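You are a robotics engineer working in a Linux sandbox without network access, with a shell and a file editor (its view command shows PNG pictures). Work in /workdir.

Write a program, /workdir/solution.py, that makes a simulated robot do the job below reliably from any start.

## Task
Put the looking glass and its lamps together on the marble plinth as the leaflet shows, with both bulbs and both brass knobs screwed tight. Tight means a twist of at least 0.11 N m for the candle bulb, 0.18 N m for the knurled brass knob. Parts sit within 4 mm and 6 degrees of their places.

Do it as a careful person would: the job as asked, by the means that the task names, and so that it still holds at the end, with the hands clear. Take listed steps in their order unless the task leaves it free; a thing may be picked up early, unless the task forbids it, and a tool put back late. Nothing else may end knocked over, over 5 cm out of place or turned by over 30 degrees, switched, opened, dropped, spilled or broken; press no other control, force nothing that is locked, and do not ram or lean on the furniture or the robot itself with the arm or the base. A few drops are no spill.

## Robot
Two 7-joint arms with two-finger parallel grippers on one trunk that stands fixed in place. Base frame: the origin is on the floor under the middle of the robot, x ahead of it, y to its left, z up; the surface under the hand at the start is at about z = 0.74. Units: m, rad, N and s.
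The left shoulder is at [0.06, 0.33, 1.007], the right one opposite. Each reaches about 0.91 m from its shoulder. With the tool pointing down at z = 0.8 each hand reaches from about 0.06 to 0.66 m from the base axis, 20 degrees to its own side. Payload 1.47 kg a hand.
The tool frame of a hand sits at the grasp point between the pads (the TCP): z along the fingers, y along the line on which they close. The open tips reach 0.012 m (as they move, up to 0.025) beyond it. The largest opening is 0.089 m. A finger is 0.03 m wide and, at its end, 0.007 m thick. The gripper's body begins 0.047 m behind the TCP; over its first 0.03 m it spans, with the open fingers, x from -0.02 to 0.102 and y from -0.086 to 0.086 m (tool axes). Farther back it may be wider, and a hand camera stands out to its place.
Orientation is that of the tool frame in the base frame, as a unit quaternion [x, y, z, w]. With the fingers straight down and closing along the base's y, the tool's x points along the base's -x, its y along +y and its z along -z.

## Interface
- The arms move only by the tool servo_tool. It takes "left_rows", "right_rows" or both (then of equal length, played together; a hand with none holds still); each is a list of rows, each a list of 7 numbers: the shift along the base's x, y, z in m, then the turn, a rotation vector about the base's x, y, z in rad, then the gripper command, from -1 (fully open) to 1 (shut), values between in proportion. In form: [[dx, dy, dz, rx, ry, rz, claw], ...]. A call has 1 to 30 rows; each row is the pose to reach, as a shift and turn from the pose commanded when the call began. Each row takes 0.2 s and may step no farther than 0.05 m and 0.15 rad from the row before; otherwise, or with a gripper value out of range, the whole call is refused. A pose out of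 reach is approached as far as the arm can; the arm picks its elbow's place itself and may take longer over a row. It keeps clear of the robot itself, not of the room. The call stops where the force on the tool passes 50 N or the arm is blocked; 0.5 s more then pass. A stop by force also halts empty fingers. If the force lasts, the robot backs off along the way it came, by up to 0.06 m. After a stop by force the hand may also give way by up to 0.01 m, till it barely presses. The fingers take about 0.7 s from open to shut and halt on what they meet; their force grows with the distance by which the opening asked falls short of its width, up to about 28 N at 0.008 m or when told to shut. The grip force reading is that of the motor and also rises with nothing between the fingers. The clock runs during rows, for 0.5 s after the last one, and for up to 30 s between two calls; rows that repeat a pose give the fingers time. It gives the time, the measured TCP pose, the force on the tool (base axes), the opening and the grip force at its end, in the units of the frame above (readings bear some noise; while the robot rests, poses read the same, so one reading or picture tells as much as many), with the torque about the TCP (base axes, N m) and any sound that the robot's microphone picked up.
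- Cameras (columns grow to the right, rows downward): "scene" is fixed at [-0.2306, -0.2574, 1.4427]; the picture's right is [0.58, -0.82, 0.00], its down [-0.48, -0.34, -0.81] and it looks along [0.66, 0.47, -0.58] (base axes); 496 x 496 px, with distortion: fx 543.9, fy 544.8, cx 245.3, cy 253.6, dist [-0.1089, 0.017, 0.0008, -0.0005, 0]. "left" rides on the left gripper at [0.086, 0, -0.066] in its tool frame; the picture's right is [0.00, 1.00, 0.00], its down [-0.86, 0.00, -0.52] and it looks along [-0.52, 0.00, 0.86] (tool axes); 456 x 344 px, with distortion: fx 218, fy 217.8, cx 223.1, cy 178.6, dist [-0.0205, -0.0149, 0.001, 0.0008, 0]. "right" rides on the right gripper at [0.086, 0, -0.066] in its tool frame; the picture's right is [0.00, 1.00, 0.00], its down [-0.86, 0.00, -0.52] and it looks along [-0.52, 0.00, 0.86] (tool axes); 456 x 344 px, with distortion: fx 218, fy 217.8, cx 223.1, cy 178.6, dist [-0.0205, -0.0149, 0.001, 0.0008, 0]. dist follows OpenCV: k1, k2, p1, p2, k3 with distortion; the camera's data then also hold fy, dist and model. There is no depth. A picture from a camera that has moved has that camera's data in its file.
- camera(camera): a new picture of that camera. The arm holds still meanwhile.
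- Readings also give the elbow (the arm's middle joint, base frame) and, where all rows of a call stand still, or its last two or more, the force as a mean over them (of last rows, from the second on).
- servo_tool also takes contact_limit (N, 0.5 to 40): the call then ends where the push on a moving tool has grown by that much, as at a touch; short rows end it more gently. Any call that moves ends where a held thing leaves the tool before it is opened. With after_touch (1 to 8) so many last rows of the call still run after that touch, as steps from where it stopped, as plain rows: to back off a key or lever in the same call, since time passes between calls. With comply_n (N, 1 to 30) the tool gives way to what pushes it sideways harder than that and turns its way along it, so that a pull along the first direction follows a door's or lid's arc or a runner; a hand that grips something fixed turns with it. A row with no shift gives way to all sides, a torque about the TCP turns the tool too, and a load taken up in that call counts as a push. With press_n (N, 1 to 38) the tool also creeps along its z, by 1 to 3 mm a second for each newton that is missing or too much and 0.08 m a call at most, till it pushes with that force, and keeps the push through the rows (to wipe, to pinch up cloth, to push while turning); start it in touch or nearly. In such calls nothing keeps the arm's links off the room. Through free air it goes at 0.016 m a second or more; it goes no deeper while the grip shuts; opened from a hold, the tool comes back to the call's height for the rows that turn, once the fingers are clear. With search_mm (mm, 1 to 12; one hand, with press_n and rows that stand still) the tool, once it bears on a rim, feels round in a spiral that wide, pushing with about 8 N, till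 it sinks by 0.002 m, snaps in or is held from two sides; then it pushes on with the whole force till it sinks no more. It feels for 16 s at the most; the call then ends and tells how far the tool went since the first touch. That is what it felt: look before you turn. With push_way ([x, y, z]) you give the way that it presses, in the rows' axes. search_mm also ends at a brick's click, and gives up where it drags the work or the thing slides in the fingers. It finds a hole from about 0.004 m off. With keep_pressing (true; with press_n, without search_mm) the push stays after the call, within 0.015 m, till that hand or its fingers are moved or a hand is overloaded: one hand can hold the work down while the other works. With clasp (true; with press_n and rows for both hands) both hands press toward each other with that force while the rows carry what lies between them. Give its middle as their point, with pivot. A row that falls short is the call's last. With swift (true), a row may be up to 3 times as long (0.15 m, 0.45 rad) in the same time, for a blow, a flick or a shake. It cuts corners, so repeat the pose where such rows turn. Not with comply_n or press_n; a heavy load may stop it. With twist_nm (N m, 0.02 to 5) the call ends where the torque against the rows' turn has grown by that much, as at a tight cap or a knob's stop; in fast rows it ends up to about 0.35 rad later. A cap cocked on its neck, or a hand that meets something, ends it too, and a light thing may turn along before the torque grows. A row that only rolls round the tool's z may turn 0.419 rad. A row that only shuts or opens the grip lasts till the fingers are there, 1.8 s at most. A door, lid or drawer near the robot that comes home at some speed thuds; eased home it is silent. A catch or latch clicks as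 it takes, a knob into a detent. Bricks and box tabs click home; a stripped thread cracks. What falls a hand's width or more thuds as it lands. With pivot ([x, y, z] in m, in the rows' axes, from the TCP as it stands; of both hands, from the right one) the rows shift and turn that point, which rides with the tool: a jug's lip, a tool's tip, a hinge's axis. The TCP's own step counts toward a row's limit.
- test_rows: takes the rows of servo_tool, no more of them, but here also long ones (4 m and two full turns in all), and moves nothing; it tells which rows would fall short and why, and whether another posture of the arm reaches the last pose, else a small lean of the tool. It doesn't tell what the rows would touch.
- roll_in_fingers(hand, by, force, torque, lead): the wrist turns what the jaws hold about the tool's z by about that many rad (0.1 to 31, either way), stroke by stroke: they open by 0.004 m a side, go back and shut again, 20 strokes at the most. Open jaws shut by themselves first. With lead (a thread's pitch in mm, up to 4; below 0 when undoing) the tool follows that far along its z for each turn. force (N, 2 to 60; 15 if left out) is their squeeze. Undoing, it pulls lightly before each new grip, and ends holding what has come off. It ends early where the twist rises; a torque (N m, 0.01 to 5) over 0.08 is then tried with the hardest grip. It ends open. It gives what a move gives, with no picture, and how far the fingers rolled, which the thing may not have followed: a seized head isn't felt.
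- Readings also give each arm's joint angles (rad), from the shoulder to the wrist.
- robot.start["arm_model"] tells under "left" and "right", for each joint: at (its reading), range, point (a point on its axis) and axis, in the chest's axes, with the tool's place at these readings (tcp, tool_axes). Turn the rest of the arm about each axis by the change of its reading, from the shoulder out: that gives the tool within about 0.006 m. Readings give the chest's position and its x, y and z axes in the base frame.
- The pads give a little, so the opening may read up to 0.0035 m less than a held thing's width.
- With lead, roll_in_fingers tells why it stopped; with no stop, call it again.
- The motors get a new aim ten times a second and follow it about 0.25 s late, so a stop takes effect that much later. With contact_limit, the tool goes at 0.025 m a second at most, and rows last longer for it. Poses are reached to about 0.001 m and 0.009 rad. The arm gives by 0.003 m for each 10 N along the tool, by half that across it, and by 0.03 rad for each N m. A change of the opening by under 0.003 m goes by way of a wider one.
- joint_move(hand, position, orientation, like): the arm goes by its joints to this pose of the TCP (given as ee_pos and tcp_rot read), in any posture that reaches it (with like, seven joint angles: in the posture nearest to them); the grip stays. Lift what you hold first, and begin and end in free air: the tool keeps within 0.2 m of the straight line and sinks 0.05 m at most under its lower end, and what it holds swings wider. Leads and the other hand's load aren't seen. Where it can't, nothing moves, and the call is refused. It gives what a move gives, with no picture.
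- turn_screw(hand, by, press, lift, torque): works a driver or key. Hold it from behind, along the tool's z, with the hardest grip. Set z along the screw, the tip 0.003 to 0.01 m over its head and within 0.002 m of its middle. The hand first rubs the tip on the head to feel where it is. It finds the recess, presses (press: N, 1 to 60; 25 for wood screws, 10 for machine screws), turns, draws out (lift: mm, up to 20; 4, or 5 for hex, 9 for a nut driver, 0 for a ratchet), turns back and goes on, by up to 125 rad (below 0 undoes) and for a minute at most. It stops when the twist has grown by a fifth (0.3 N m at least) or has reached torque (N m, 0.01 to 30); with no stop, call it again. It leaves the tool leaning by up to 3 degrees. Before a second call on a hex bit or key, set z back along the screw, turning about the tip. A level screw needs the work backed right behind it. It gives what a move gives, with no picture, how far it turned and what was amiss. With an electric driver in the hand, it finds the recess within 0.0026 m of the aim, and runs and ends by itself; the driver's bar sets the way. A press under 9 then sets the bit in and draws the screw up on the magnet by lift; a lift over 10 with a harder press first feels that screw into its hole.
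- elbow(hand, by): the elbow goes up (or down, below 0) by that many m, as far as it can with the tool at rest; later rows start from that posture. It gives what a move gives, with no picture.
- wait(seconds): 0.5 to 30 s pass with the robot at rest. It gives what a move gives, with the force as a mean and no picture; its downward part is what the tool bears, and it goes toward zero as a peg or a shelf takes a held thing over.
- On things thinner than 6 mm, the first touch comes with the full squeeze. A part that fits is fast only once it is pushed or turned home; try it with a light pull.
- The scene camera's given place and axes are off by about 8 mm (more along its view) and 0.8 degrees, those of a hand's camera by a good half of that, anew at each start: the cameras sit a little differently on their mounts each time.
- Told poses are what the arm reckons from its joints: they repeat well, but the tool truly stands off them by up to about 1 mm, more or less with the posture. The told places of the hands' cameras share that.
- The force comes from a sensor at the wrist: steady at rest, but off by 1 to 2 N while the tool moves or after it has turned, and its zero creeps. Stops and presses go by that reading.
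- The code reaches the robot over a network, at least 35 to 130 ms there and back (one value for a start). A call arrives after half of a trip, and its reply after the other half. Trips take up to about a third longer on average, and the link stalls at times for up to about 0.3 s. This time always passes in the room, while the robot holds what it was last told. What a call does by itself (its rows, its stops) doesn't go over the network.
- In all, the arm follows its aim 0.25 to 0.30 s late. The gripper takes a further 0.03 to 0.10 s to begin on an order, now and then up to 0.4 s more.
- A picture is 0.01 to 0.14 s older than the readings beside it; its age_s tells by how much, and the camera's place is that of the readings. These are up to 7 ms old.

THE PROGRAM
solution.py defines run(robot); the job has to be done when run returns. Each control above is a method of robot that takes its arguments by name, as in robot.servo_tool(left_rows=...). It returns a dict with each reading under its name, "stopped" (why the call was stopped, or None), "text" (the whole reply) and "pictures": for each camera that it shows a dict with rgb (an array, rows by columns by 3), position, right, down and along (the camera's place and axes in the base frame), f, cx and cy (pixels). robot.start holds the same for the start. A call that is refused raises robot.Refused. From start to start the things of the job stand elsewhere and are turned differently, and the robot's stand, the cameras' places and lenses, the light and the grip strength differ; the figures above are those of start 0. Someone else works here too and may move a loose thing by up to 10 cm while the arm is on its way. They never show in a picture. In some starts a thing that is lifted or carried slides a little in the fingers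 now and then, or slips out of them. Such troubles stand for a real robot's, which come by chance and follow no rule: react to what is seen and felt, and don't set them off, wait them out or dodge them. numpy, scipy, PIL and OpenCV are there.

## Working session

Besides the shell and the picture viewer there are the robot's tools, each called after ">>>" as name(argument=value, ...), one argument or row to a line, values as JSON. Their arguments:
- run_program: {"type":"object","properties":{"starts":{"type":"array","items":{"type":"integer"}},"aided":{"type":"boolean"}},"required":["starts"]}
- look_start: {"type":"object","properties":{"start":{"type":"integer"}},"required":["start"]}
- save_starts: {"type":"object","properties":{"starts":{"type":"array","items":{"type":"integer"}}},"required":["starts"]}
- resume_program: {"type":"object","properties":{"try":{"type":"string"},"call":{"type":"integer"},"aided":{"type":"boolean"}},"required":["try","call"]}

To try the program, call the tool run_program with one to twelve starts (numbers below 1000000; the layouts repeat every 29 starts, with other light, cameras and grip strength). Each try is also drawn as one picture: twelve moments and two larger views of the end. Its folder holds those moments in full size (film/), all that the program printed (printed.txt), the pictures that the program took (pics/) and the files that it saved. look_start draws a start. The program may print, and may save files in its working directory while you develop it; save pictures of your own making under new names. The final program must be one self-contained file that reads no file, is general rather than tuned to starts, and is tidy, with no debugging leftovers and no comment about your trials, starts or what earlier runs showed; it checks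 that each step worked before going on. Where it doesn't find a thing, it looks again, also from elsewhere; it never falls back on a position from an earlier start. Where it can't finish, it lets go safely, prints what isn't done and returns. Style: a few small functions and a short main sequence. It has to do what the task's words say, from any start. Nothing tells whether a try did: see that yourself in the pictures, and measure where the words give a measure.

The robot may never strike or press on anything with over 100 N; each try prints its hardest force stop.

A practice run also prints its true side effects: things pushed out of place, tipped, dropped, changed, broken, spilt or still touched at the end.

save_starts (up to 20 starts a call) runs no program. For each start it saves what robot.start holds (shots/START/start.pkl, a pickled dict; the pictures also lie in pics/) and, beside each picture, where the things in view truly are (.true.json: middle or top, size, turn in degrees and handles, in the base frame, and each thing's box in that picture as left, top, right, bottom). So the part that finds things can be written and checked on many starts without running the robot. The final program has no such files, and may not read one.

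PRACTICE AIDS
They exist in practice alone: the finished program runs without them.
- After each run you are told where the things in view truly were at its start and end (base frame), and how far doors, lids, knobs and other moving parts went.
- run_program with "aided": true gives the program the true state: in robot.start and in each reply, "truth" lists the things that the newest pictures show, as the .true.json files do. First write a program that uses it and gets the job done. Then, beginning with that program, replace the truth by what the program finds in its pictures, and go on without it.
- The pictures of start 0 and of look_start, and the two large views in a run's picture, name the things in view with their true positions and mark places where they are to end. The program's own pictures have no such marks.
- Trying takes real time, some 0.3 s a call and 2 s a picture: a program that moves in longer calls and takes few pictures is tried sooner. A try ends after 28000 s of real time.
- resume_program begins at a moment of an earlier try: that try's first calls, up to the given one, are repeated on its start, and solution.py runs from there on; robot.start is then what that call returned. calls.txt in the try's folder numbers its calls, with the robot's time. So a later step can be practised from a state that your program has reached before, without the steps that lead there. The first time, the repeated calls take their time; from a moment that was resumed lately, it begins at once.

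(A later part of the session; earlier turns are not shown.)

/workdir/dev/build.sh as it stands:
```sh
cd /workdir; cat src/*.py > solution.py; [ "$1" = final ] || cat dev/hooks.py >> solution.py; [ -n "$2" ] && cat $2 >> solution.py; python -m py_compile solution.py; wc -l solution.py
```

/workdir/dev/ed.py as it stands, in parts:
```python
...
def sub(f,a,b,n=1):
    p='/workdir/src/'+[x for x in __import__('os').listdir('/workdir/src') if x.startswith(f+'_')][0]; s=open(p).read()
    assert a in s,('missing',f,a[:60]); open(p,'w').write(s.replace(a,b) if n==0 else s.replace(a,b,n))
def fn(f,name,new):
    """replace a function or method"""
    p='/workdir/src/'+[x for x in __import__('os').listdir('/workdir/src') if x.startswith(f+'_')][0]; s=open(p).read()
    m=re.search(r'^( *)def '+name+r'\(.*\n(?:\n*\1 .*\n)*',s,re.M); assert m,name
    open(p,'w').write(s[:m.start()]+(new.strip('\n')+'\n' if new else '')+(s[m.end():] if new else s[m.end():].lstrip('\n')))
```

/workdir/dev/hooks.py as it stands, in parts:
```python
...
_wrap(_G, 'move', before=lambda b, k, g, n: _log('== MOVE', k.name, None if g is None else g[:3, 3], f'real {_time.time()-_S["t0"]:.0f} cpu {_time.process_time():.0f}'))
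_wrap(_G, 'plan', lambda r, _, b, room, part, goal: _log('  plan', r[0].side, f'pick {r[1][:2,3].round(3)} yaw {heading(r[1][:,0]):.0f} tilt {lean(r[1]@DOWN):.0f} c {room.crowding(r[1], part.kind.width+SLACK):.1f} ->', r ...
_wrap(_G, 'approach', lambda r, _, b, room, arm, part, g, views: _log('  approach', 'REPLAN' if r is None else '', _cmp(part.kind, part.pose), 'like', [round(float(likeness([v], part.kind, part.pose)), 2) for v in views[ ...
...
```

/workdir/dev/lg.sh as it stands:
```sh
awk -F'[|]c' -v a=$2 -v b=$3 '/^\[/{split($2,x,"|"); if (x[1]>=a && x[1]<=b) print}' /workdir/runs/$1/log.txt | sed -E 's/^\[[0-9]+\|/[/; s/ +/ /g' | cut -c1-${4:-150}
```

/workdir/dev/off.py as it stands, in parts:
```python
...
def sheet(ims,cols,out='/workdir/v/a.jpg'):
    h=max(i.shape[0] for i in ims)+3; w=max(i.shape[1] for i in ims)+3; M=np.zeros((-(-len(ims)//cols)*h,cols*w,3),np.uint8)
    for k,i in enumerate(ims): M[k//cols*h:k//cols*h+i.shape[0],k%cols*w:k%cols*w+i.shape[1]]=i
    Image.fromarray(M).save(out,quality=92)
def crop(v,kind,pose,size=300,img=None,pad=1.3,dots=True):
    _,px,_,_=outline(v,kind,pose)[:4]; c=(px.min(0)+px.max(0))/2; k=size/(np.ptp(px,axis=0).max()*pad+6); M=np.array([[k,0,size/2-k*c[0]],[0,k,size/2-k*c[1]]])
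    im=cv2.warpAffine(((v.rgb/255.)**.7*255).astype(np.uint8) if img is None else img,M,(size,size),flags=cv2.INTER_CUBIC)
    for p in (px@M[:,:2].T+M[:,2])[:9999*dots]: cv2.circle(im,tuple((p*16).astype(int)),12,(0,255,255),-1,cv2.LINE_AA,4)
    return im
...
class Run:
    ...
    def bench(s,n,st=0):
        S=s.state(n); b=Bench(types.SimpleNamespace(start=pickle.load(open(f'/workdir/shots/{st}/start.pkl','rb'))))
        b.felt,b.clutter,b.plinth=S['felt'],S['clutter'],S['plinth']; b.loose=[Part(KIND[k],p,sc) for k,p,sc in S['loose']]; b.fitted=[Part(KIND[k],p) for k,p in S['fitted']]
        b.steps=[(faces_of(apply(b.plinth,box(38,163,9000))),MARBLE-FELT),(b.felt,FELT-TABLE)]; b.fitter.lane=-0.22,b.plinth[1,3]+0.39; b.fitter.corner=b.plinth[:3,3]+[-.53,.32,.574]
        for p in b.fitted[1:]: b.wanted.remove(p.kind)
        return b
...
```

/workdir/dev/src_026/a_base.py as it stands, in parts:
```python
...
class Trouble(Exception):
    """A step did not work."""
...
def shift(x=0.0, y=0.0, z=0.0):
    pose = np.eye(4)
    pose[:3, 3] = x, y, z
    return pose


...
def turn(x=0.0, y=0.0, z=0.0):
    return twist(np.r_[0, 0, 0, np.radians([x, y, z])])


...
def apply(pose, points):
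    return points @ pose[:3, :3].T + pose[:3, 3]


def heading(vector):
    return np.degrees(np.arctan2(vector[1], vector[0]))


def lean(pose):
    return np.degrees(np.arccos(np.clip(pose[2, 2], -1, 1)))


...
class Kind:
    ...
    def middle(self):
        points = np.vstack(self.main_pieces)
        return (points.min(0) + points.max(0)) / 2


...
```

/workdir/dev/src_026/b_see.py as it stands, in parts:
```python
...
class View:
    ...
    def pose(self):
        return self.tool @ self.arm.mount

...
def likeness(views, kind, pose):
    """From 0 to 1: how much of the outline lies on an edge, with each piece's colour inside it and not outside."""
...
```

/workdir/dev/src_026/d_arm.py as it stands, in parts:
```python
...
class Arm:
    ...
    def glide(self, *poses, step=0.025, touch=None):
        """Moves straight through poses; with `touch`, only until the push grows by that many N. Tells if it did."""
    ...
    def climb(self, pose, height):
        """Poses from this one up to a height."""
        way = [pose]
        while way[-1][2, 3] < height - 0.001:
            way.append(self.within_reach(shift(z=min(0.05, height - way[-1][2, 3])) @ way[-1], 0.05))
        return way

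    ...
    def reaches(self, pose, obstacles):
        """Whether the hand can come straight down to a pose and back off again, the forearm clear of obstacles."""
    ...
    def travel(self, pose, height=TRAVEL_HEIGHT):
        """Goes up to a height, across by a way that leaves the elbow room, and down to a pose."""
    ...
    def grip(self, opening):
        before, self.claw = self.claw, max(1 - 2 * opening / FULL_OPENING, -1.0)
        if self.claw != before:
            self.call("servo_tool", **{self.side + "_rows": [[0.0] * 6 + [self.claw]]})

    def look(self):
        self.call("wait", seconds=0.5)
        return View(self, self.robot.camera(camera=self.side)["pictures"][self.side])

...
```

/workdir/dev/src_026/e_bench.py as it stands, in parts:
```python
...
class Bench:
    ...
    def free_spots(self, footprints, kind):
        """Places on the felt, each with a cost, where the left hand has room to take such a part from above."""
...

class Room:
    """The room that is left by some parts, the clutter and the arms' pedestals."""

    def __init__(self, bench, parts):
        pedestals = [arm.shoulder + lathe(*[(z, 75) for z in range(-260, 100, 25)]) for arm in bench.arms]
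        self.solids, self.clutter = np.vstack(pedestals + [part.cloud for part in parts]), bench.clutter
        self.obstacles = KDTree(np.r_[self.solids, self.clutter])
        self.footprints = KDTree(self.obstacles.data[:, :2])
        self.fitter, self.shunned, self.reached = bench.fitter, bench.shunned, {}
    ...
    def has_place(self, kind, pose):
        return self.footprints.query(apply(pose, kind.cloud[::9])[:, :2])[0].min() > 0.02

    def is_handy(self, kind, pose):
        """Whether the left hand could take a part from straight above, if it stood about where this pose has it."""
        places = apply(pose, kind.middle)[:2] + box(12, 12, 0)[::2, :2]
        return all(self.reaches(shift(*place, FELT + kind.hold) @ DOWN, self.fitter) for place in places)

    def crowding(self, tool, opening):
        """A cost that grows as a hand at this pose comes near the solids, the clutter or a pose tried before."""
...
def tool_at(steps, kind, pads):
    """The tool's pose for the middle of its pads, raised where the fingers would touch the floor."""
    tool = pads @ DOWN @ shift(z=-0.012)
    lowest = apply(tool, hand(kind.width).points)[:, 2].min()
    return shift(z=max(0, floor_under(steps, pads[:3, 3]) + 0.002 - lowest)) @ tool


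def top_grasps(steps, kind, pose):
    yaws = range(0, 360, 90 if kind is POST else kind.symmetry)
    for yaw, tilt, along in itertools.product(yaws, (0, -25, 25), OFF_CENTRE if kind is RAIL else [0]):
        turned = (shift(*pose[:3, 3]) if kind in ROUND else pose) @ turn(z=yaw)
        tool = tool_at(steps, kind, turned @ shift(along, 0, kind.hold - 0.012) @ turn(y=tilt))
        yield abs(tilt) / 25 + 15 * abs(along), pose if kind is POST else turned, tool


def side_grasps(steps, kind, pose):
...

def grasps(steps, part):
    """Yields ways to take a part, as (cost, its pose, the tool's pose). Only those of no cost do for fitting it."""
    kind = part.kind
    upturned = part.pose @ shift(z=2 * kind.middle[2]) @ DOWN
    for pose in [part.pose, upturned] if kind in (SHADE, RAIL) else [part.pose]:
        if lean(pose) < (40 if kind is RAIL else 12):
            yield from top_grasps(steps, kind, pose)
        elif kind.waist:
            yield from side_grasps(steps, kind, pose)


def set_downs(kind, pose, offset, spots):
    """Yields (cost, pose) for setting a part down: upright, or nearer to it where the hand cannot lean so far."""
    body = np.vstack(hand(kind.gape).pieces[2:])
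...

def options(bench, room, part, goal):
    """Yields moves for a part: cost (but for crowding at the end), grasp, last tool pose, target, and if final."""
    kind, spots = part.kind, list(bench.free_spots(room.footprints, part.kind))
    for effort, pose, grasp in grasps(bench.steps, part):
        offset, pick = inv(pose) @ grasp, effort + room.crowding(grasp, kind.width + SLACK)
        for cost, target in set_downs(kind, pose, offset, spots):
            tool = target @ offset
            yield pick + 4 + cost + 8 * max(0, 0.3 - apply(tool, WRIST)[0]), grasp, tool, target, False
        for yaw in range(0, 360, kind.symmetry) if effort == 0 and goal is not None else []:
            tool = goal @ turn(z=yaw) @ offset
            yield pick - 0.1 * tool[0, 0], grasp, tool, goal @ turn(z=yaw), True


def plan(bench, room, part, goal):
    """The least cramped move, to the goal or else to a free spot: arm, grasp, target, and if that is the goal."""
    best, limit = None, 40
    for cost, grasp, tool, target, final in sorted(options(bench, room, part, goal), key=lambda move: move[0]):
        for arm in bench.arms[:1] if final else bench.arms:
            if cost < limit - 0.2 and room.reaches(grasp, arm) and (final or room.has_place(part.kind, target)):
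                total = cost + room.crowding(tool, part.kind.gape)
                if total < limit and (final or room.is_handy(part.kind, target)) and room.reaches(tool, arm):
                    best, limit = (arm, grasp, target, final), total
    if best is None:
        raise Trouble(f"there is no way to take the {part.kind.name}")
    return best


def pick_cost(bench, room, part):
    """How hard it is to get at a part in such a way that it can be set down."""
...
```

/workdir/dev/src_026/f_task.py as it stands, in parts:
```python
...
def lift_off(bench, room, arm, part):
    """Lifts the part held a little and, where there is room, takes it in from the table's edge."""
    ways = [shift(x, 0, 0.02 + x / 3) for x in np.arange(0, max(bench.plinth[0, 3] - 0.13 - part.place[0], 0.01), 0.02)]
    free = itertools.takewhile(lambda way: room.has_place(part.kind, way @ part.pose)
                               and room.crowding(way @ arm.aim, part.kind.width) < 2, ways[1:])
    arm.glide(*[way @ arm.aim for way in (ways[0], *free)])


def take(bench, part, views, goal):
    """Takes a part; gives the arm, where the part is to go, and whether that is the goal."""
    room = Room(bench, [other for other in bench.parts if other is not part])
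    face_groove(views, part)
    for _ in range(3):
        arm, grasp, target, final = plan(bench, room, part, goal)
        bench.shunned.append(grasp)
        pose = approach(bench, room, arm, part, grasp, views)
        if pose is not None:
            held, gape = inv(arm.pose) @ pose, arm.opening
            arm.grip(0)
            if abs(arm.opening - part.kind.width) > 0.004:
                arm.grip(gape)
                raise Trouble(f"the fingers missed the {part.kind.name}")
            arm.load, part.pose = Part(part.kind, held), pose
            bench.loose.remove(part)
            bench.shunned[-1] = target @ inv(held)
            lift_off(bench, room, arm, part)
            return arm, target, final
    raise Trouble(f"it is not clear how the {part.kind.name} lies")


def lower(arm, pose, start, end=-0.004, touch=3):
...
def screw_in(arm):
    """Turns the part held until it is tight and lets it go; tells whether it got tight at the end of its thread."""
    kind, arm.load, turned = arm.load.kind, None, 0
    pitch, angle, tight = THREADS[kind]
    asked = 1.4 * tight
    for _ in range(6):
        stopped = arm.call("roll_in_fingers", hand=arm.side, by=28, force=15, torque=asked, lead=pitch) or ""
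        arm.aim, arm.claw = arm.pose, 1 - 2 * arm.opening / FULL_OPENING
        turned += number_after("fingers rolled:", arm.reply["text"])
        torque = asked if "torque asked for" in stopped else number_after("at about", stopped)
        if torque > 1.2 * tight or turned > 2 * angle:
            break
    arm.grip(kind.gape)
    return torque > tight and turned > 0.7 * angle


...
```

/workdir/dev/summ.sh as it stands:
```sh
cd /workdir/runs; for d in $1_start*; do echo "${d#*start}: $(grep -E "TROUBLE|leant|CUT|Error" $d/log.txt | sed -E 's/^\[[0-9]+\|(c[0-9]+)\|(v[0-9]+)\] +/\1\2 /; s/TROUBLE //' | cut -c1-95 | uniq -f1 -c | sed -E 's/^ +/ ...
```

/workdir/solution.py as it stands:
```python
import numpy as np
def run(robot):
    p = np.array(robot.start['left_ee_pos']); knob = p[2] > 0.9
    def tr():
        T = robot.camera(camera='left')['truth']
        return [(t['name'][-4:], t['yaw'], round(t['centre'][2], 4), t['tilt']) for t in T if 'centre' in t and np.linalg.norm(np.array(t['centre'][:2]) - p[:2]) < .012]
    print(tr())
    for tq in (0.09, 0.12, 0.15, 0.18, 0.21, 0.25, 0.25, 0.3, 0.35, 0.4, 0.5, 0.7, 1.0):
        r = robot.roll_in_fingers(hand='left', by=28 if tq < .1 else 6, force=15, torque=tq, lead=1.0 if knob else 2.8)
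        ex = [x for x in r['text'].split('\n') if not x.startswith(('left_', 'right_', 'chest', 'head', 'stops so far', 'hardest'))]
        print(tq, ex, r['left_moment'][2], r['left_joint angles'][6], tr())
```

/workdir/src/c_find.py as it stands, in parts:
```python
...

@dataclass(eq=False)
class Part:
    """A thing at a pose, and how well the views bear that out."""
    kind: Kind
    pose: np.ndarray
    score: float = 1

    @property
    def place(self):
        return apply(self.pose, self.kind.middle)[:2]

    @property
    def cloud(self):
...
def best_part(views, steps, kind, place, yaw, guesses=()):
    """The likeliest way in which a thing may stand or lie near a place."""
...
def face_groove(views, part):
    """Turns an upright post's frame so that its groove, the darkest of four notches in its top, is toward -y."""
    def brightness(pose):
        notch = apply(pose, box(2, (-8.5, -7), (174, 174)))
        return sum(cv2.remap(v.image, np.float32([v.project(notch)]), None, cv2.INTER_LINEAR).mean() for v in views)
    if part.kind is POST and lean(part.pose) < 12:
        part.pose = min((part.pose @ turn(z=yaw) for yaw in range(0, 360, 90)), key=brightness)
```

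>>> resume_program(
  try="015_start0",
  call=259,
  aided=true,
)

```text
start 0: the program ran to its end; ended at 742 s after 27 calls; force stops 0; side effects: none; picture: runs/029_start0/film.png
truly, at the start (base frame, m): frosted lamp shade middle [0.326, 0.123, 0.805], turned -113.0 degrees; grooved post middle [0.375, 0.568, 0.758], turned -90.0 degrees; frosted lamp shade middle [0.413, 0.0, 0.805], turned 95.0 degrees; grooved post middle [0.375, 0.498, 0.758], turned -90.0 degrees; two-sided mirror pane middle [0.535, 0.503, 0.823], turned -90.0 degrees; top rail middle [0.36, 0.276, 0.756], turned 102.0 degrees; candle bulb middle [0.546, 0.178, 0.794], turned 65.0 degrees; knurled brass knob middle [0.391, -0.141, 0.762], turned -78.0 degrees; candle bulb middle [0.269, -0.183, 0.786], turned -145.0 degrees; knurled brass knob middle [0.46, -0.083, 0.762], turned -58.0 degrees; marble plinth middle [0.465, 0.218, 0.778], turned -90.0 degrees; green felt board middle [0.405, 0.218, 0.756], turned -90.0 degrees; looking glass leaflet middle [0.719, 0.194, 0.873], turned -96.0 degrees
truly, at the end (base frame, m): frosted lamp shade middle [0.465, 0.352, 0.838], turned -113.0 degrees; grooved post middle [0.465, 0.144, 0.856], turned 89.0 degrees; frosted lamp shade middle [0.466, 0.083, 0.838], turned 97.0 degrees; grooved post middle [0.463, 0.292, 0.856], turned -90.0 degrees; two-sided mirror pane middle [0.464, 0.218, 0.853], turned -89.0 degrees; top rail middle [0.463, 0.218, 0.938], turned 92.0 degrees; candle bulb middle [0.546, 0.178, 0.794], turned 65.0 degrees; knurled brass knob middle [0.391, -0.141, 0.762], turned -78.0 degrees; candle bulb middle [0.269, -0.183, 0.786], turned -145.0 degrees; knurled brass knob middle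 [0.465, 0.144, 0.96], turned 147.0 degrees; marble plinth middle [0.465, 0.218, 0.778], turned -90.0 degrees; green felt board middle [0.405, 0.218, 0.756], turned -90.0 degrees; looking glass leaflet middle [0.719, 0.194, 0.873], turned -96.0 degrees; pink t-shirt middle [0.684, -0.306, 0.781], its own corners (two of the hem, then the upper outer ends) [[0.765, -0.31, 0.745], [0.679, -0.329, 0.746], [0.663, -0.224, 0.755], [0.742, -0.365, 0.75]], the middle of its top edge [0.589, -0.253, 0.745], 16% lying open; small washing tub middle [0.69, -0.302, 0.785], turned 90.0 degrees
truly, parts that move: pedal bin lid turns from 0 (shut) to 94 (open) degrees: -0 at the start, -0 to -0 on the way, -0 at the end
[('post', 87.0, 0.856, 0), ('knob', 88.0, 0.961, 0)]
0.09 ['t: 537.7', 'fingers rolled: 4.782', 'strokes: 5', 'stopped: the twist at the wrist rose to the torque asked for'] 0.0 0.37 [('post', 89.0, 0.856, 0), ('knob', 168.0, 0.96, 0)]
0.12 ['t: 549.5', 'fingers rolled: 0.035', 'strokes: 2', 'stopped: the twist at the wrist rose to the torque asked for'] 0.01 0.262 [('post', 89.0, 0.856, 0), ('knob', 160.0, 0.96, 0)]
0.15 ['t: 561.4', 'fingers rolled: 0.035', 'strokes: 2', 'stopped: the twist at the wrist rose to the torque asked for'] 0.01 0.155 [('post', 89.0, 0.856, 0), ('knob', 157.0, 0.96, 0)]
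0.18 ['t: 573.6', 'fingers rolled: 0.035', 'strokes: 2', 'stopped: the twist at the wrist rose to the torque asked for'] 0.0 0.038 [('post', 89.0, 0.856, 0), ('knob', 153.0, 0.96, 0)]
0.21 ['t: 585.5', 'fingers rolled: 0.035', 'strokes: 2', 'stopped: the twist at the wrist rose to the torque asked for'] 0.0 -0.072 [('post', 89.0, 0.856, 0), ('knob', 152.0, 0.96, 0)]
0.25 ['t: 597.5', 'fingers rolled: 0.035', 'strokes: 2', 'stopped: the twist at the wrist rose to the torque asked for'] 0.01 -0.225 [('post', 89.0, 0.856, 0), ('knob', 155.0, 0.96, 0)]
0.25 ['t: 609.5', 'fingers rolled: 0.035', 'strokes: 2', 'stopped: the twist at the wrist rose to the torque asked for'] 0.0 -0.344 [('post', 89.0, 0.856, 0), ('knob', 154.0, 0.96, 0)]
0.3 ['t: 621.4', 'fingers rolled: 0.035', 'strokes: 2', 'stopped: the twist at the wrist rose to the torque asked for'] 0.0 -0.574 [('post', 89.0, 0.856, 0), ('knob', 155.0, 0.96, 0)]
0.35 ['t: 633.1', 'fingers rolled: 0.14', 'strokes: 2', 'stopped: the twist at the wrist rose to the torque asked for'] 0.0 -0.855 [('post', 88.0, 0.856, 0), ('knob', 154.0, 0.96, 0)]
0.4 ['t: 660.4', 'fingers rolled: 1.798', 'strokes: 4', 'stopped: the twist at the wrist rose to the torque asked for'] 0.01 0.166 [('post', 88.0, 0.856, 0), ('knob', 152.0, 0.96, 0)]
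0.5 ['t: 688.6', 'fingers rolled: 2.845', 'strokes: 4', 'stopped: it turns too hard, or the strokes slip, at about 0.41 N m'] 0.0 0.138 [('post', 88.0, 0.856, 0), ('knob', 150.0, 0.96, 0)]
0.7 ['t: 716.7', 'fingers rolled: 3.281', 'strokes: 4', 'stopped: it turns too hard, or the strokes slip, at about 0.41 N m'] 0.01 -0.328 [('post', 88.0, 0.856, 0), ('knob', 147.0, 0.96, 0)]
1.0 ['t: 741.4', 'fingers rolled: 2.478', 'strokes: 4', 'stopped: it turns too hard, or the strokes slip, at about 0.41 N m'] 0.0 0.087 [('post', 89.0, 0.856, 0), ('knob', 147.0, 0.96, 0)]
```

```bash
cd /workdir; sh dev/lg.sh 026_start90 740 1400 190 | grep -E "plan|found.*knob" | cut -c1-130 | awk '/plan/||NR<3' | head -20; sed -n 1,60p dev/off.py | grep -E "^def |^class |    def "
```

```text
[c764|v148] found 0.60 knob@[ 0.5031 -0.1111 0.7627] lean 0.0 ERR [-0.9 -0.1 0.7] true tilt 0
[c764|v148] plan left pick [ 0.503 -0.111] yaw -90 tilt 0 c 2.8 -> [0.614 0.242 0.946] lean 0 FINAL
[c788|v153] plan left pick [ 0.503 -0.111] yaw 90 tilt 0 c 2.8 -> [0.614 0.242 0.946] lean 0 FINAL
[c811|v158] plan left pick [ 0.503 -0.111] yaw 0 tilt 0 c 3.0 -> [0.614 0.242 0.946] lean 0 FINAL
[c874|v175] plan left pick [ 0.503 -0.111] yaw 180 tilt 0 c 3.0 -> [0.614 0.242 0.946] lean 0 FINAL
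[c898|v180] plan left pick [ 0.503 -0.112] yaw -120 tilt 0 c 3.5 -> [0.614 0.242 0.946] lean 0 FINAL
[c922|v185] plan left pick [ 0.503 -0.111] yaw 60 tilt 0 c 3.5 -> [0.614 0.242 0.946] lean 0 FINAL
[c985|v202] plan left pick [ 0.503 -0.111] yaw -45 tilt 0 c 3.6 -> [0.614 0.242 0.946] lean 0 FINAL
[c1009|v207] plan left pick [ 0.503 -0.111] yaw 165 tilt 0 c 4.4 -> [0.614 0.242 0.946] lean 0 FINAL
[c1032|v212] plan left pick [ 0.503 -0.111] yaw 105 tilt 0 c 4.4 -> [0.614 0.242 0.946] lean 0 FINAL
[c1095|v229] plan left pick [ 0.503 -0.111] yaw -150 tilt 0 c 4.4 -> [0.614 0.242 0.946] lean 0 FINAL
[c1119|v234] plan left pick [ 0.503 -0.111] yaw -60 tilt 0 c 4.5 -> [0.614 0.242 0.946] lean 0 FINAL
[c1142|v239] plan left pick [ 0.503 -0.111] yaw -15 tilt 0 c 4.5 -> [0.614 0.242 0.946] lean 0 FINAL
[c1205|v256] plan left pick [ 0.503 -0.111] yaw 30 tilt 0 c 4.5 -> [0.614 0.242 0.946] lean 0 FINAL
def load(s):
def truths(V):
def sheet(ims,cols,out='/workdir/v/a.jpg'):
def crop(v,kind,pose,size=300,img=None,pad=1.3,dots=True):
def mid(kind,pose):
def stream(f):
class Run:
    def __init__(s,r,st):
    def __getitem__(s,i):
    def state(s,n):
    def bench(s,n,st=0):
def true_of(v,kind,pose):
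```

```bash
cd /workdir && sh dev/build.sh && cd dev && python - <<'E'
from off import *
R=Run('026',90)
P=shift(0.503,-0.111,0.748)
ims=[crop(R[n],KNOB,P,size=300,pad=5,dots=False) for n in (144,145,146,147,148,158)]
R2=Run('026',112)
import re
L=[l for l in open('/workdir/runs/026_start112/log.txt') if 'met something' in l or ('plan' in l and '0.6' in l)]
print(''.join(l[:140] for l in L))
sheet(ims,3)
E
```

```text
1279 solution.pyTraceback (most recent call last):
  File "<stdin>", line 2, in <module>
  File "/workdir/dev/off.py", line 42, in __init__
    s.dir=f'/workdir/runs/{r:03d}_start{st}'; s.L=list(stream(s.dir+'/views.pkl')); s.c={}
                          ^^^^^^^
ValueError: Unknown format code 'd' for object of type 'str'
```

View /workdir/v/a.jpg

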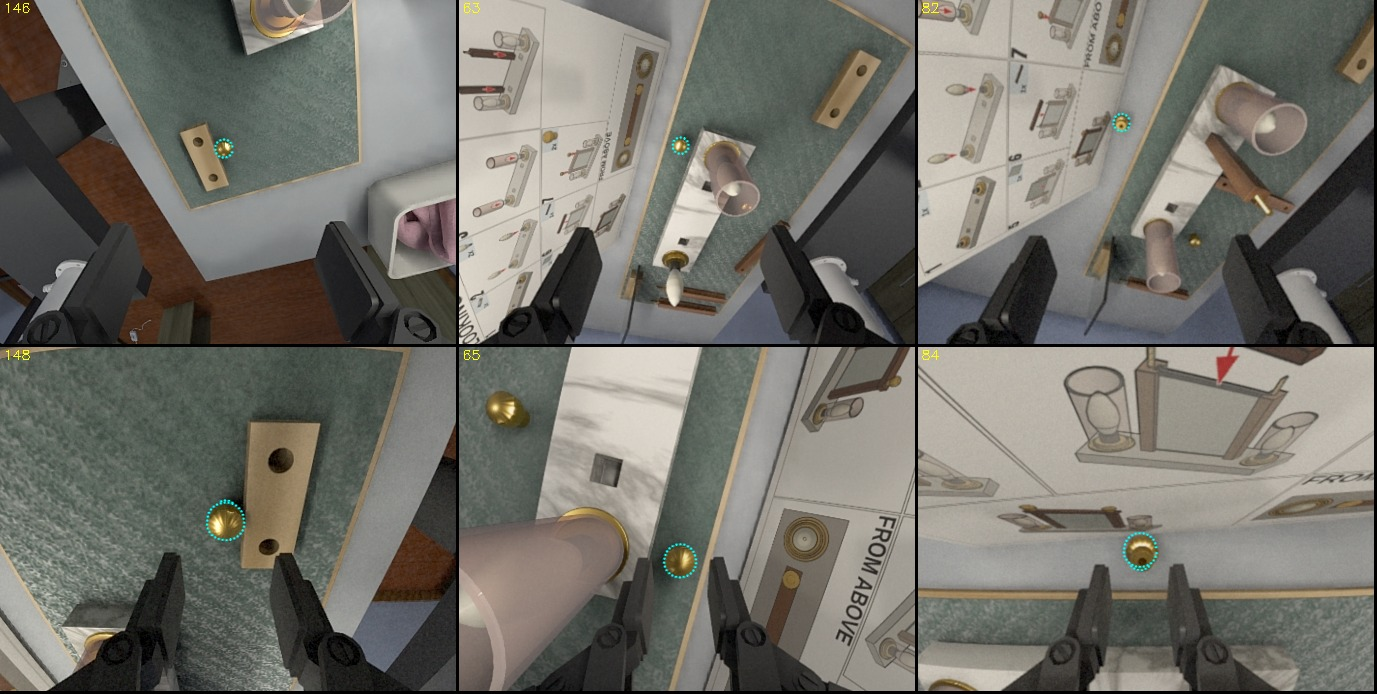

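```bash
cd /workdir && cat src/b_see.py | sed -n 1,30p | head -0; grep -n "class Part" -A22 src/*.py | cut -d- -f3- ; grep -n "def hand" -A14 src/*.py | cut -d- -f3-; grep -n "def face_groove" -A22 src/*.py | cut -d- -f3-; grep -n "def best_part" -A22 src/*.py | cut -d- -f3-;  cat dev/ed.py; grep -n "plan\|approach" dev/ksim.py dev/tsim.py dev/treg.py | cut -c1-220
```

```text
src/c_find.py:9:class Part:
    """A thing at a pose, and how well the views bear that out."""
    kind: Kind
    pose: np.ndarray
    score: float = 1

    @property
    def place(self):
        return apply(self.pose, self.kind.middle)[:2]

    @property
    def cloud(self):
        return apply(self.pose, self.kind.cloud)


def floor_under(steps, points):
    """The height under points of the table and the steps on it: the felt and the marble, as (side faces, rise)."""
    return TABLE + sum(rise * np.clip(0.5 - 100 * distance(faces, points), 0, 1) for faces, rise in steps)


def votes(views, steps, low, high):
    """A grid of cells over the table between two corners, and the colour that each view shows at each."""
    grid = np.stack(np.meshgrid(*[np.arange(a, b, CELL) for a, b in zip(low, high)], LEVELS, indexing="ij"), -1)
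src/b_see.py:4:def hand(opening):
    """The fingers, knuckles, body and camera of a hand, in its tool frame."""
    half = opening * 500
    tip = 25 - 13 * (half / 44.5) ** 3
    finger = np.r_[box(15, (half, half + 7), (tip, tip)), box(15, (half, half + 14), (tip - 46, tip - 8))]
    knuckle = np.r_[box(15, (half, half + 20), (tip - 42, tip - 42)), box(20, (0, half + 45), (-80, -47))]
    return Kind("hand", [], [finger, finger * [1, -1, 1], knuckle, knuckle * [1, -1, 1], box(40, 55, (-280, -80)),
                             box((-70, -40), 20, (-150, -100)), box((40, 105), 20, (-100, -47))])


# ---------------------------------------------------------------- seeing

# Colours with their log(red / green) and log(blue / green), against white.
COLOURS, TINTS = map(np.array, zip(
    (GREEN, (-0.175, -0.03)), (GREY, (-0.05, 0.06)), (WHITE, (0, 0)), (CREAM, (0, -0.06)), (CREAM, (0.02, -0.12)),
src/c_find.py:133:def face_groove(views, part):
    """Turns an upright post's frame so that its groove, the darkest of four notches in its top, is toward -y."""
    def brightness(pose):
        notch = apply(pose, box(2, (-8.5, -7), (174, 174)))
        return sum(cv2.remap(v.image, np.float32([v.project(notch)]), None, cv2.INTER_LINEAR).mean() for v in views)
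    if part.kind is POST and lean(part.pose) < 12:
        part.pose = min((part.pose @ turn(z=yaw) for yaw in range(0, 360, 90)), key=brightness)
src/c_find.py:107:def best_part(views, steps, kind, place, yaw, guesses=()):
    """The likeliest way in which a thing may stand or lie near a place."""
    turns = {PANE: (-9, 0, 9), KNOB: range(0, 360, 60), BULB: range(0, 360, 90), POST: (0, 45, 180)}.get(kind, [0])
    point = np.array([[*place, MARBLE]])
    views = sorted(views, key=lambda v: norm(v.pose[:3, 3] - point) + (v.colours_at(v.project(point))[0] == 0))[:6]
    spot = shift(*place, floor_under(steps, point[0]))
    poses = [fit(views, kind, spot @ rest, [0, 1, 2, 5], (10, 7, 5)) for rest in rests(kind, yaw + np.array(turns))]
    parts = [settle(views, steps, kind, pose) for pose in [*guesses, *poses]]
    return max(parts, key=lambda part: part.score + 0.05 * (lean(part.pose) < 1))


def find_parts(views, steps, grid, seen, kinds, expected, known):
    """The parts of these kinds that the views show on a grid, likeliest first and each clear of all others."""
    parts, found = [settle(views, steps, part.kind, part.pose) for part in expected], []
    taken = np.vstack([p.cloud[p.cloud[:, 2] > MARBLE + 0.002] if p.kind is PLINTH else p.cloud for p in known])
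    vacant = KDTree(taken[:, :2]).query(grid[:, :, :1, :2], distance_upper_bound=CELL)[0] > CELL
    for kind in kinds:
        seeds = itertools.islice(blobs(grid, seen, STAND if kind is PANE else kind, vacant), 8)
        parts += [best_part(views, steps, kind, *seed) for seed in seeds]
    for part in sorted(parts, key=lambda p: -p.score * (2 if p.kind is POST else 1)):
        middle = apply(part.pose, part.kind.middle)
        if part.score > 0.3 and all(p.kind.distance(apply(inv(p.pose), middle)) > 0.006 for p in known + found):
            found.append(part)
import re
def sub(f,a,b,n=1):
    p='/workdir/src/'+[x for x in __import__('os').listdir('/workdir/src') if x.startswith(f+'_')][0]; s=open(p).read()
    assert a in s,('missing',f,a[:60]); open(p,'w').write(s.replace(a,b) if n==0 else s.replace(a,b,n))
def fn(f,name,new):
    """replace a function or method"""
    p='/workdir/src/'+[x for x in __import__('os').listdir('/workdir/src') if x.startswith(f+'_')][0]; s=open(p).read()
    m=re.search(r'^( *)def '+name+r'\(.*\n(?:\n*\1 .*\n)*',s,re.M); assert m,name
    open(p,'w').write(s[:m.start()]+(new.strip('\n')+'\n' if new else '')+(s[m.end():] if new else s[m.end():].lstrip('\n')))
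dev/ksim.py:25:            if sys._getframe(3).f_code.co_name in('travel','approach') and 'contact_limit' not in k:
dev/ksim.py:46:    def plan_(bench,room,part,goal):
dev/ksim.py:47:        F.width,F.kind=part.kind.width,part.kind.name; r=plan(bench,room,part,goal); c=room.crowding(r[1],part.kind.width+SLACK)
dev/ksim.py:51:    vars(off).update(votes=lambda *a:(),Bench=lambda r:b,plan=plan_,best_part=lambda *a:Part(a[2],a[5][0]),likeness=lambda *a:1,fit=lambda v,k,p,*a:p,face_groove=lambda *a:None,screw_in=screw,lower=lower_)
dev/tsim.py:1:# plan the whole job offline from the true layout
dev/tsim.py:2:from tplan import *
dev/tsim.py:20:        room=Room(b,[o for o in b.fitted+b.loose if o is not part]); arm,g,t,final=plan(b,room,part,goal)
```

```bash
cd /workdir && grep -B1 "met something" runs/026_start96/log.txt runs/026_start112/log.txt -h | grep plan | cut -c1-120; grep -A3 "met something" runs/026_start96/log.txt | tail -2 | cut -c1-120;  grep -A3 "met something" runs/026_start112/log.txt | tail -2 | cut -c1-120
```

```text
[599|c270|v65]   plan left pick [0.537 0.083] yaw 105 tilt 25 c 25.8 -> [ 0.48  -0.08   0.748] lean 0 
[636|c293|v70]   plan right pick [0.537 0.083] yaw -75 tilt 25 c 25.3 -> [ 0.52  -0.11   0.748] lean 0 
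[728|c353|v87]   plan right pick [0.539 0.084] yaw 135 tilt 25 c 26.8 -> [ 0.48  -0.08   0.748] lean 0 
[771|c377|v92]   plan right pick [0.539 0.084] yaw -45 tilt 25 c 26.9 -> [ 0.52  -0.11   0.748] lean 0 
[812|c400|v97]   plan left pick [0.537 0.093] yaw -105 tilt 25 c 28.8 -> [ 0.48  -0.08   0.748] lean 0 
[905|c462|v114]   plan left pick [0.537 0.083] yaw 105 tilt 25 c 28.2 -> [ 0.48  -0.08   0.748] lean 0 
[940|c485|v119]   plan left pick [0.537 0.093] yaw 75 tilt 25 c 27.9 -> [0.29  0.09  0.748] lean 0 
[980|c508|v124]   plan right pick [0.537 0.083] yaw -75 tilt 25 c 28.3 -> [ 0.52  -0.11   0.748] lean 0 
[822|c396|v84]   plan left pick [0.653 0.082] yaw 0 tilt 15 c 4.1 -> [ 0.34  -0.01   0.777] lean 180 
[859|c419|v89]   plan left pick [0.653 0.081] yaw 180 tilt 15 c 6.5 -> [ 0.49  -0.17   0.777] lean 180 
[897|c442|v94]   plan left pick [0.654 0.083] yaw -30 tilt 15 c 6.9 -> [ 0.34  -0.01   0.777] lean 180 
[1043|c556|v137]   found 0.73 shade@[ 0.4338 -0.2609  0.7668] lean 89.5 ERR [-0.2 -0.9  0.8] true tilt 90
[1043|c556|v137]   found 0.76 post@[0.3732 0.4976 0.758 ] lean 90.0 ERR [-1.8 -0.4  0. ] true tilt 90 yaw 28.5/-90.0
[968|c493|v107]   found 0.75 post@[0.4241 0.4678 0.758 ] lean 90.0 ERR [-0.9 -0.2  0. ] true tilt 90 yaw 75.5/-90.0
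[968|c493|v107]   found 0.46 pane@[0.5835 0.4026 0.823 ] lean 0.0 ERR [-1.5 -0.4  0. ] true tilt 0 yaw 90.2/-90.0
```

```bash
cd /workdir/dev && export OMP_NUM_THREADS=1 && python - <<'E'
from off import *
R=Run(26,96); b=R.bench(65,96%29)
part=min((p for p in b.loose if p.kind is KNOB),key=lambda p:norm(p.place-[.537,.088])); print(part.place,b.plinth[:2,3],[ (p.kind.name,p.place.round(3)) for p in b.fitted])
room=Room(b,[p for p in b.parts if p is not part])
for tilt,roll in [(0,0),(12,0),(-12,0),(25,0),(-25,0),(35,0),(-35,0),(45,0),(-45,0),(55,0),(-55,0),(0,12),(0,20)]:
    W=[]
    for yaw in range(0,360,15):
        pads=shift(*part.pose[:3,3])@turn(z=yaw)@shift(0,0,KNOB.hold-.012)@turn(y=tilt)@turn(x=roll)
        t=tool_at(b.steps,KNOB,pads); W.append((round(room.crowding(t,.032),1),yaw,''.join(a.side[0] for a in b.arms if room.reaches(t,a)),round(1000*(t[2,3]-(pads@DOWN@shift(z=-.012))[2,3]))))
    print(tilt,roll,[tuple(map(str,w)) for w in sorted(W)[:2]],'| reachable',[tuple(map(str,w)) for w in sorted(W) if w[2]][:3])
E
```

```text
[0.536 0.088] [0.465 0.218] [('plinth', array([0.465, 0.218])), ('bulb', array([0.465, 0.084])), ('bulb', array([0.465, 0.352])), ('shade', array([0.465, 0.084]))]
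0 0 [('37.5', '150', 'r', '0'), ('41.6', '330', 'lr', '0')] | reachable [('37.5', '150', 'r', '0'), ('41.6', '330', 'lr', '0'), ('70.7', '135', 'r', '0')]
12 0 [('17.6', '0', 'lr', '0'), ('18.0', '330', 'lr', '0')] | reachable [('17.6', '0', 'lr', '0'), ('18.0', '330', 'lr', '0'), ('18.7', '345', 'lr', '0')]
-12 0 [('16.5', '225', 'l', '0'), ('19.8', '135', 'r', '0')] | reachable [('16.5', '225', 'l', '0'), ('19.8', '135', 'r', '0'), ('22.6', '240', 'l', '0')]
25 0 [('23.0', '0', '', '0'), ('25.8', '285', 'lr', '0')] | reachable [('25.8', '285', 'lr', '0'), ('26.3', '315', 'lr', '0'), ('26.9', '300', 'lr', '0')]
-25 0 [('25.8', '105', 'lr', '0'), ('26.3', '135', 'r', '0')] | reachable [('25.8', '105', 'lr', '0'), ('26.3', '135', 'r', '0'), ('26.9', '120', 'r', '0')]
35 0 [('20.8', '90', 'l', '0'), ('23.9', '0', '', '0')] | reachable [('20.8', '90', 'l', '0'), ('24.5', '285', 'lr', '0'), ('28.6', '300', 'lr', '0')]
-35 0 [('20.8', '270', 'l', '0'), ('24.5', '105', 'lr', '0')] | reachable [('20.8', '270', 'l', '0'), ('24.5', '105', 'lr', '0'), ('28.6', '120', 'r', '0')]
45 0 [('19.4', '285', 'lr', '12'), ('20.7', '270', 'lr', '12')] | reachable [('19.4', '285', 'lr', '12'), ('20.7', '270', 'lr', '12'), ('20.8', '90', 'l', '12')]
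-45 0 [('20.8', '90', 'lr', '0'), ('20.8', '270', 'l', '0')] | reachable [('20.8', '90', 'lr', '0'), ('20.8', '270', 'l', '0'), ('25.6', '105', 'lr', '0')]
55 0 [('5.9', '90', 'l', '31'), ('7.5', '270', 'lr', '31')] | reachable [('5.9', '90', 'l', '31'), ('7.5', '270', 'lr', '31'), ('8.7', '285', 'r', '31')]
-55 0 [('20.8', '90', 'lr', '0'), ('20.8', '270', 'l', '0')] | reachable [('20.8', '90', 'lr', '0'), ('20.8', '270', 'l', '0'), ('27.3', '105', 'r', '0')]
0 12 [('19.7', '150', 'r', '0'), ('21.6', '90', 'lr', '0')] | reachable [('19.7', '150', 'r', '0'), ('21.6', '90', 'lr', '0'), ('22.7', '60', 'lr', '0')]
0 20 [('14.4', '165', '', '0'), ('15.3', '15', 'lr', '0')] | reachable [('15.3', '15', 'lr', '0'), ('17.2', '30', 'lr', '0'), ('21.8', '45', 'lr', '0')]
```

```bash
cd /workdir/dev && python - <<'E'
from ed import *
sub('c','''    """A thing at a pose, and how well the views bear that out."""
    kind: Kind
    pose: np.ndarray
    score: float = 1
''','''    """A thing at a pose."""
    kind: Kind
    pose: np.ndarray
    score: float = 1        # how well the views bear the pose out
    hemmed: bool = False    # whether something beside it keeps the fingers from their full depth
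''')
fn('e','grasps','''
def grasps(steps, part):
    """Yields ways to take a part, as (cost, its pose, the tool's pose). Only those of no cost do for fitting it."""
    kind, ways = part.kind, []
    upturned = part.pose @ shift(z=2 * kind.middle[2]) @ DOWN
    for pose in [part.pose, upturned] if kind in (SHADE, RAIL) else [part.pose]:
        if lean(pose) < (40 if kind is RAIL else 12):
            ways += top_grasps(steps, kind, pose)
        elif kind.waist:
            ways += side_grasps(steps, kind, pose)
    for cost, pose, tool in ways:
        yield (cost + 1, pose, shift(z=0.008) @ tool) if part.hemmed else (cost, pose, tool)
''')
sub('e','(0, -25, 25), OFF','(0, -12, 12, -25, 25), OFF')
sub('e','''class Room:''','''@dataclass
class Move:
    """A part goes from a pose to a target, which if final is its place, while the tool goes from grasp to release."""
    cost: float             # but for the crowding at the release
    pose: np.ndarray
    target: np.ndarray
    final: bool
    grasp: np.ndarray
    release: np.ndarray


class Room:''')
fn('e','options','''
def options(bench, room, part, goal):
    """Yields moves for a part: to the goal, if there is one, and to free spots."""
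    kind, spots = part.kind, list(bench.free_spots(room.footprints, part.kind))
    for effort, pose, grasp in grasps(bench.steps, part):
        offset, pick = inv(pose) @ grasp, effort + room.crowding(grasp, kind.width + SLACK)
        for cost, target in set_downs(kind, pose, offset, spots):
            tool = target @ offset
            yield Move(pick + 4 + cost + 8 * max(0, 0.3 - apply(tool, WRIST)[0]), pose, target, False, grasp, tool)
        for yaw in range(0, 360, kind.symmetry) if effort == 0 and goal is not None else []:
            tool = goal @ turn(z=yaw) @ offset
            yield Move(pick - 0.1 * tool[0, 0], pose, goal @ turn(z=yaw), True, grasp, tool)
''')
fn('e','plan','''
def plan(bench, room, part, goal):
    """The least cramped move, to the goal or else to a free spot, with the arm that can make it."""
    kind, best, limit = part.kind, None, 40
    for way in sorted(options(bench, room, part, goal), key=lambda option: option.cost):
        for arm in bench.arms[:1] if way.final else bench.arms:
            if way.cost < limit - 0.2 and room.reaches(way.grasp, arm):
                free = way.final or room.has_place(kind, way.target)
                total = way.cost + room.crowding(way.release, kind.gape) if free else limit
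                if total < limit and (way.final or room.is_handy(kind, way.target)) and room.reaches(way.release, arm):
                    best, limit = (arm, way), total
    if best is None:
        raise Trouble(f"there is no way to take the {kind.name}")
    return best
''')
fn('f','approach','''
def approach(bench, room, arm, part, way, views):
    """Lowers the open hand round a part, looking on the way. Gives the part's pose, or None if the plan won't do."""
    kind, pose, grasp = part.kind, way.pose, way.grasp
    bench.use(arm).glide(*arm.climb(arm.aim, TRAVEL_HEIGHT))
    arm.grip(kind.gape if room.crowding(grasp, kind.gape) < 6 else kind.width + SLACK)
    arm.travel(shift(z=0.06) @ grasp)
    for last in (False, True):
        views.append(arm.look())
        part.pose = best_part(views, bench.steps, kind, part.place, heading(part.pose[:, 0]), [part.pose]).pose
        if likeness(views[-1:], kind, part.pose) < 0.2:
            raise Trouble(f"the {kind.name} is not where it was seen")
        face_groove(views, part)
        changes = [(max(norm(gap(grasp, tool) * [25, 25, 25, 1, 1, 1]), norm(gap(pose, seen))), seen, tool)
                   for _, seen, tool in grasps(bench.steps, part)]
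        change, pose, grasp = min(changes, key=lambda c: c[0], default=(1, None, None))
        if change > 0.3:
            return None
        if not last:
            arm.glide(shift(z=0.055) @ grasp)
        if arm.glide(grasp, step=0.005, touch=6) and norm(gap(arm.pose, grasp)[:3]) > 0.004:
            if part.hemmed:
                raise Trouble(f"the hand met something on its way to the {kind.name}")
            part.hemmed = True
            return None
    return pose
''')
fn('f','take','''
def take(bench, part, views, goal):
    """Takes a part; gives the arm, where the part is to go, and whether that is the goal."""
    room = Room(bench, [other for other in bench.parts if other is not part])
    face_groove(views, part)
    for _ in range(3):
        arm, way = plan(bench, room, part, goal)
        bench.shunned.append(way.grasp)
        pose = approach(bench, room, arm, part, way, views)
        if pose is not None:
            held, gape = inv(arm.pose) @ pose, arm.opening
            arm.grip(0)
            if abs(arm.opening - part.kind.width) > 0.004:
                arm.grip(gape)
                raise Trouble(f"the fingers missed the {part.kind.name}")
            arm.load, part.pose = Part(part.kind, held), pose
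            bench.loose.remove(part)
            bench.shunned[-1] = way.release
            lift_off(bench, room, arm, part)
            return arm, way.target, way.final
    raise Trouble(f"it is not clear how to take the {part.kind.name}")
''')
import re
s=open('hooks.py').read()
s=s.replace("""f'pick {r[1][:2,3].round(3)} yaw {heading(r[1][:,0]):.0f} tilt {lean(r[1]@DOWN):.0f} c {room.crowding(r[1], part.kind.width+SLACK):.1f} ->', r[2][:3, 3].round(3), f'lean {lean(r[2]):.0f}', 'FINAL' if r[3] else ''""",
"""f'pick {r[1].grasp[:2,3].round(3)} yaw {heading(r[1].grasp[:,0]):.0f} tilt {lean(r[1].grasp@DOWN):.0f} c {room.crowding(r[1].grasp, part.kind.width+SLACK):.1f} ->', r[1].target[:3, 3].round(3), f'lean {lean(r[1].target):.0f}', 'FINAL' if r[1].final else '', 'HEMMED' if part.hemmed else ''""")
open('hooks.py','w').write(s)
E
sed -n 44,50p ksim.py | cut -c1-260; sed -i 's/TROUBLE|leant/TROUBLE|HEMMED|leant/' summ.sh; grep -n "def settle" -A14 ../src/c_find.py; awk 'length>120' ../src/*.py
```

```text
        b.views_of_table(b.helper); b.views_around(b.helper,aside); b.fitter.lane=-0.22,b.plinth[1,3]+.39; b.fitter.corner=b.plinth[:3,3]+[-.53,.32,.574]; [b.close_views(b.fitter,e,0) for e in ends]
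    b.explore=explore; b.notice=lambda *a:None
    def plan_(bench,room,part,goal):
        F.width,F.kind=part.kind.width,part.kind.name; r=plan(bench,room,part,goal); c=room.crowding(r[1],part.kind.width+SLACK)
        F.out.append(('c' if goal is None else '')+part.kind.name[:2]+r[0].side[0].upper()+('t' if lean(part.pose)<12 and lean(r[1]@DOWN)>5 else '')+(f'({c:.0f})' if c>2.5 else '')+'.'*r[3]); return r
    def screw(arm): arm.let_go(); return True
    def lower_(arm,pose,start,*a,**k): arm.bring(pose); return 0
94:def settle(views, steps, kind, pose):
95-    """Fits a part both freely and flat on the floor; flat wins unless it looks clearly less like the views."""
96-    free = rated(views, steps, kind, fit(views, kind, pose, FREE, (6, 4, 3, 2)))
97-    middle, up = apply(free.pose, kind.middle), abs(free.pose[2, :3]).argmax()
98-    if up != 2 and kind in ROUND:
99-        return free
100-    righting = Rotation.align_vectors([0, 0, free.pose[2, up]], free.pose[:3, up])[0]
101-    flat = twist([0, 0, 0, *righting.as_rotvec()]) @ free.pose
102-    floor = min((TABLE, FELT, MARBLE), key=lambda z: abs(floor_under(steps, middle) - z))
103-    flat = shift(*(middle - apply(flat, kind.middle))[:2], floor - apply(flat, kind.points)[:, 2].min()) @ flat
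104-    flat = rated(views, steps, kind, fit(views, kind, flat, [(up + 1) % 3, (up + 2) % 3, up + 3], (5, 3, 2, 2)))
105-    return flat if flat.score > 0.8 * free.score else free
106-
107-
108-def best_part(views, steps, kind, place, yaw, guesses=()):
```

```bash
cd /workdir/dev && export OMP_NUM_THREADS=1 && python - <<'E'
from ed import *
sub('f','asked = 1.4 * tight','asked = 2 * tight')
s=open('ksim.py').read()
s=s.replace("room.crowding(r[1],","room.crowding(r[1].grasp,").replace("lean(r[1]@DOWN)","lean(r[1].grasp@DOWN)").replace("'.'*r[3]","'.'*r[1].final")
open('ksim.py','w').write(s)
E
sh build.sh; (time python ksim.py "[22,24,3]" > /tmp/k1 2>&1) 2>/tmp/t1 & (python ksim.py "[0,26,28]" > /tmp/k2 2>&1); wait; cut -c1-330 /tmp/k1 /tmp/k2; cat /tmp/t1
python - <<'E'
from off import *
R=Run(26,97); b=R.bench(142,97%29)
part=min((p for p in b.loose if p.kind is KNOB),key=lambda p:norm(p.place-[.55,-.07])); 
room=Room(b,[p for p in b.parts if p is not part]); arm,w=plan(b,room,part,None)
print(arm.side,lean(part.pose),lean(w.grasp@DOWN),lean(w.release@DOWN),lean(w.target))
C=sorted((round(max(norm(gap(w.grasp, tool) * [25, 25, 25, 1, 1, 1]), norm(gap(w.pose, seen))),3),round(lean(w.target@inv(seen)@tool@DOWN))) for _, seen, tool in grasps(b.steps, part)); print(C[:4])
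E
```

```text
1297 solution.py
22 calls 383 rail 32 shR poL poL knR
24 calls 408 rail 35 shR shR poL poL knL(4). knLt
3 calls 436 rail 34 buR buL shR shR poL poL
0 calls 334 rail 74 poL poL
26 calls 399 rail 51 shR poL cknL poL raRt knL(3).
28 calls 398 rail 31 buR shR poL cknLt poL

real	4m18.685s
user	4m16.096s
sys	0m0.197s
right 180.0 29.999999999999993 58.00000000000001 92.0
[(np.float64(0.0), 58), (np.float64(0.273), 73), (np.float64(0.529), 58), (np.float64(0.529), 58)]
```

```bash
cd /workdir && cp -r src dev/src_030; sh dev/build.sh
```

```text
1297 solution.py
```

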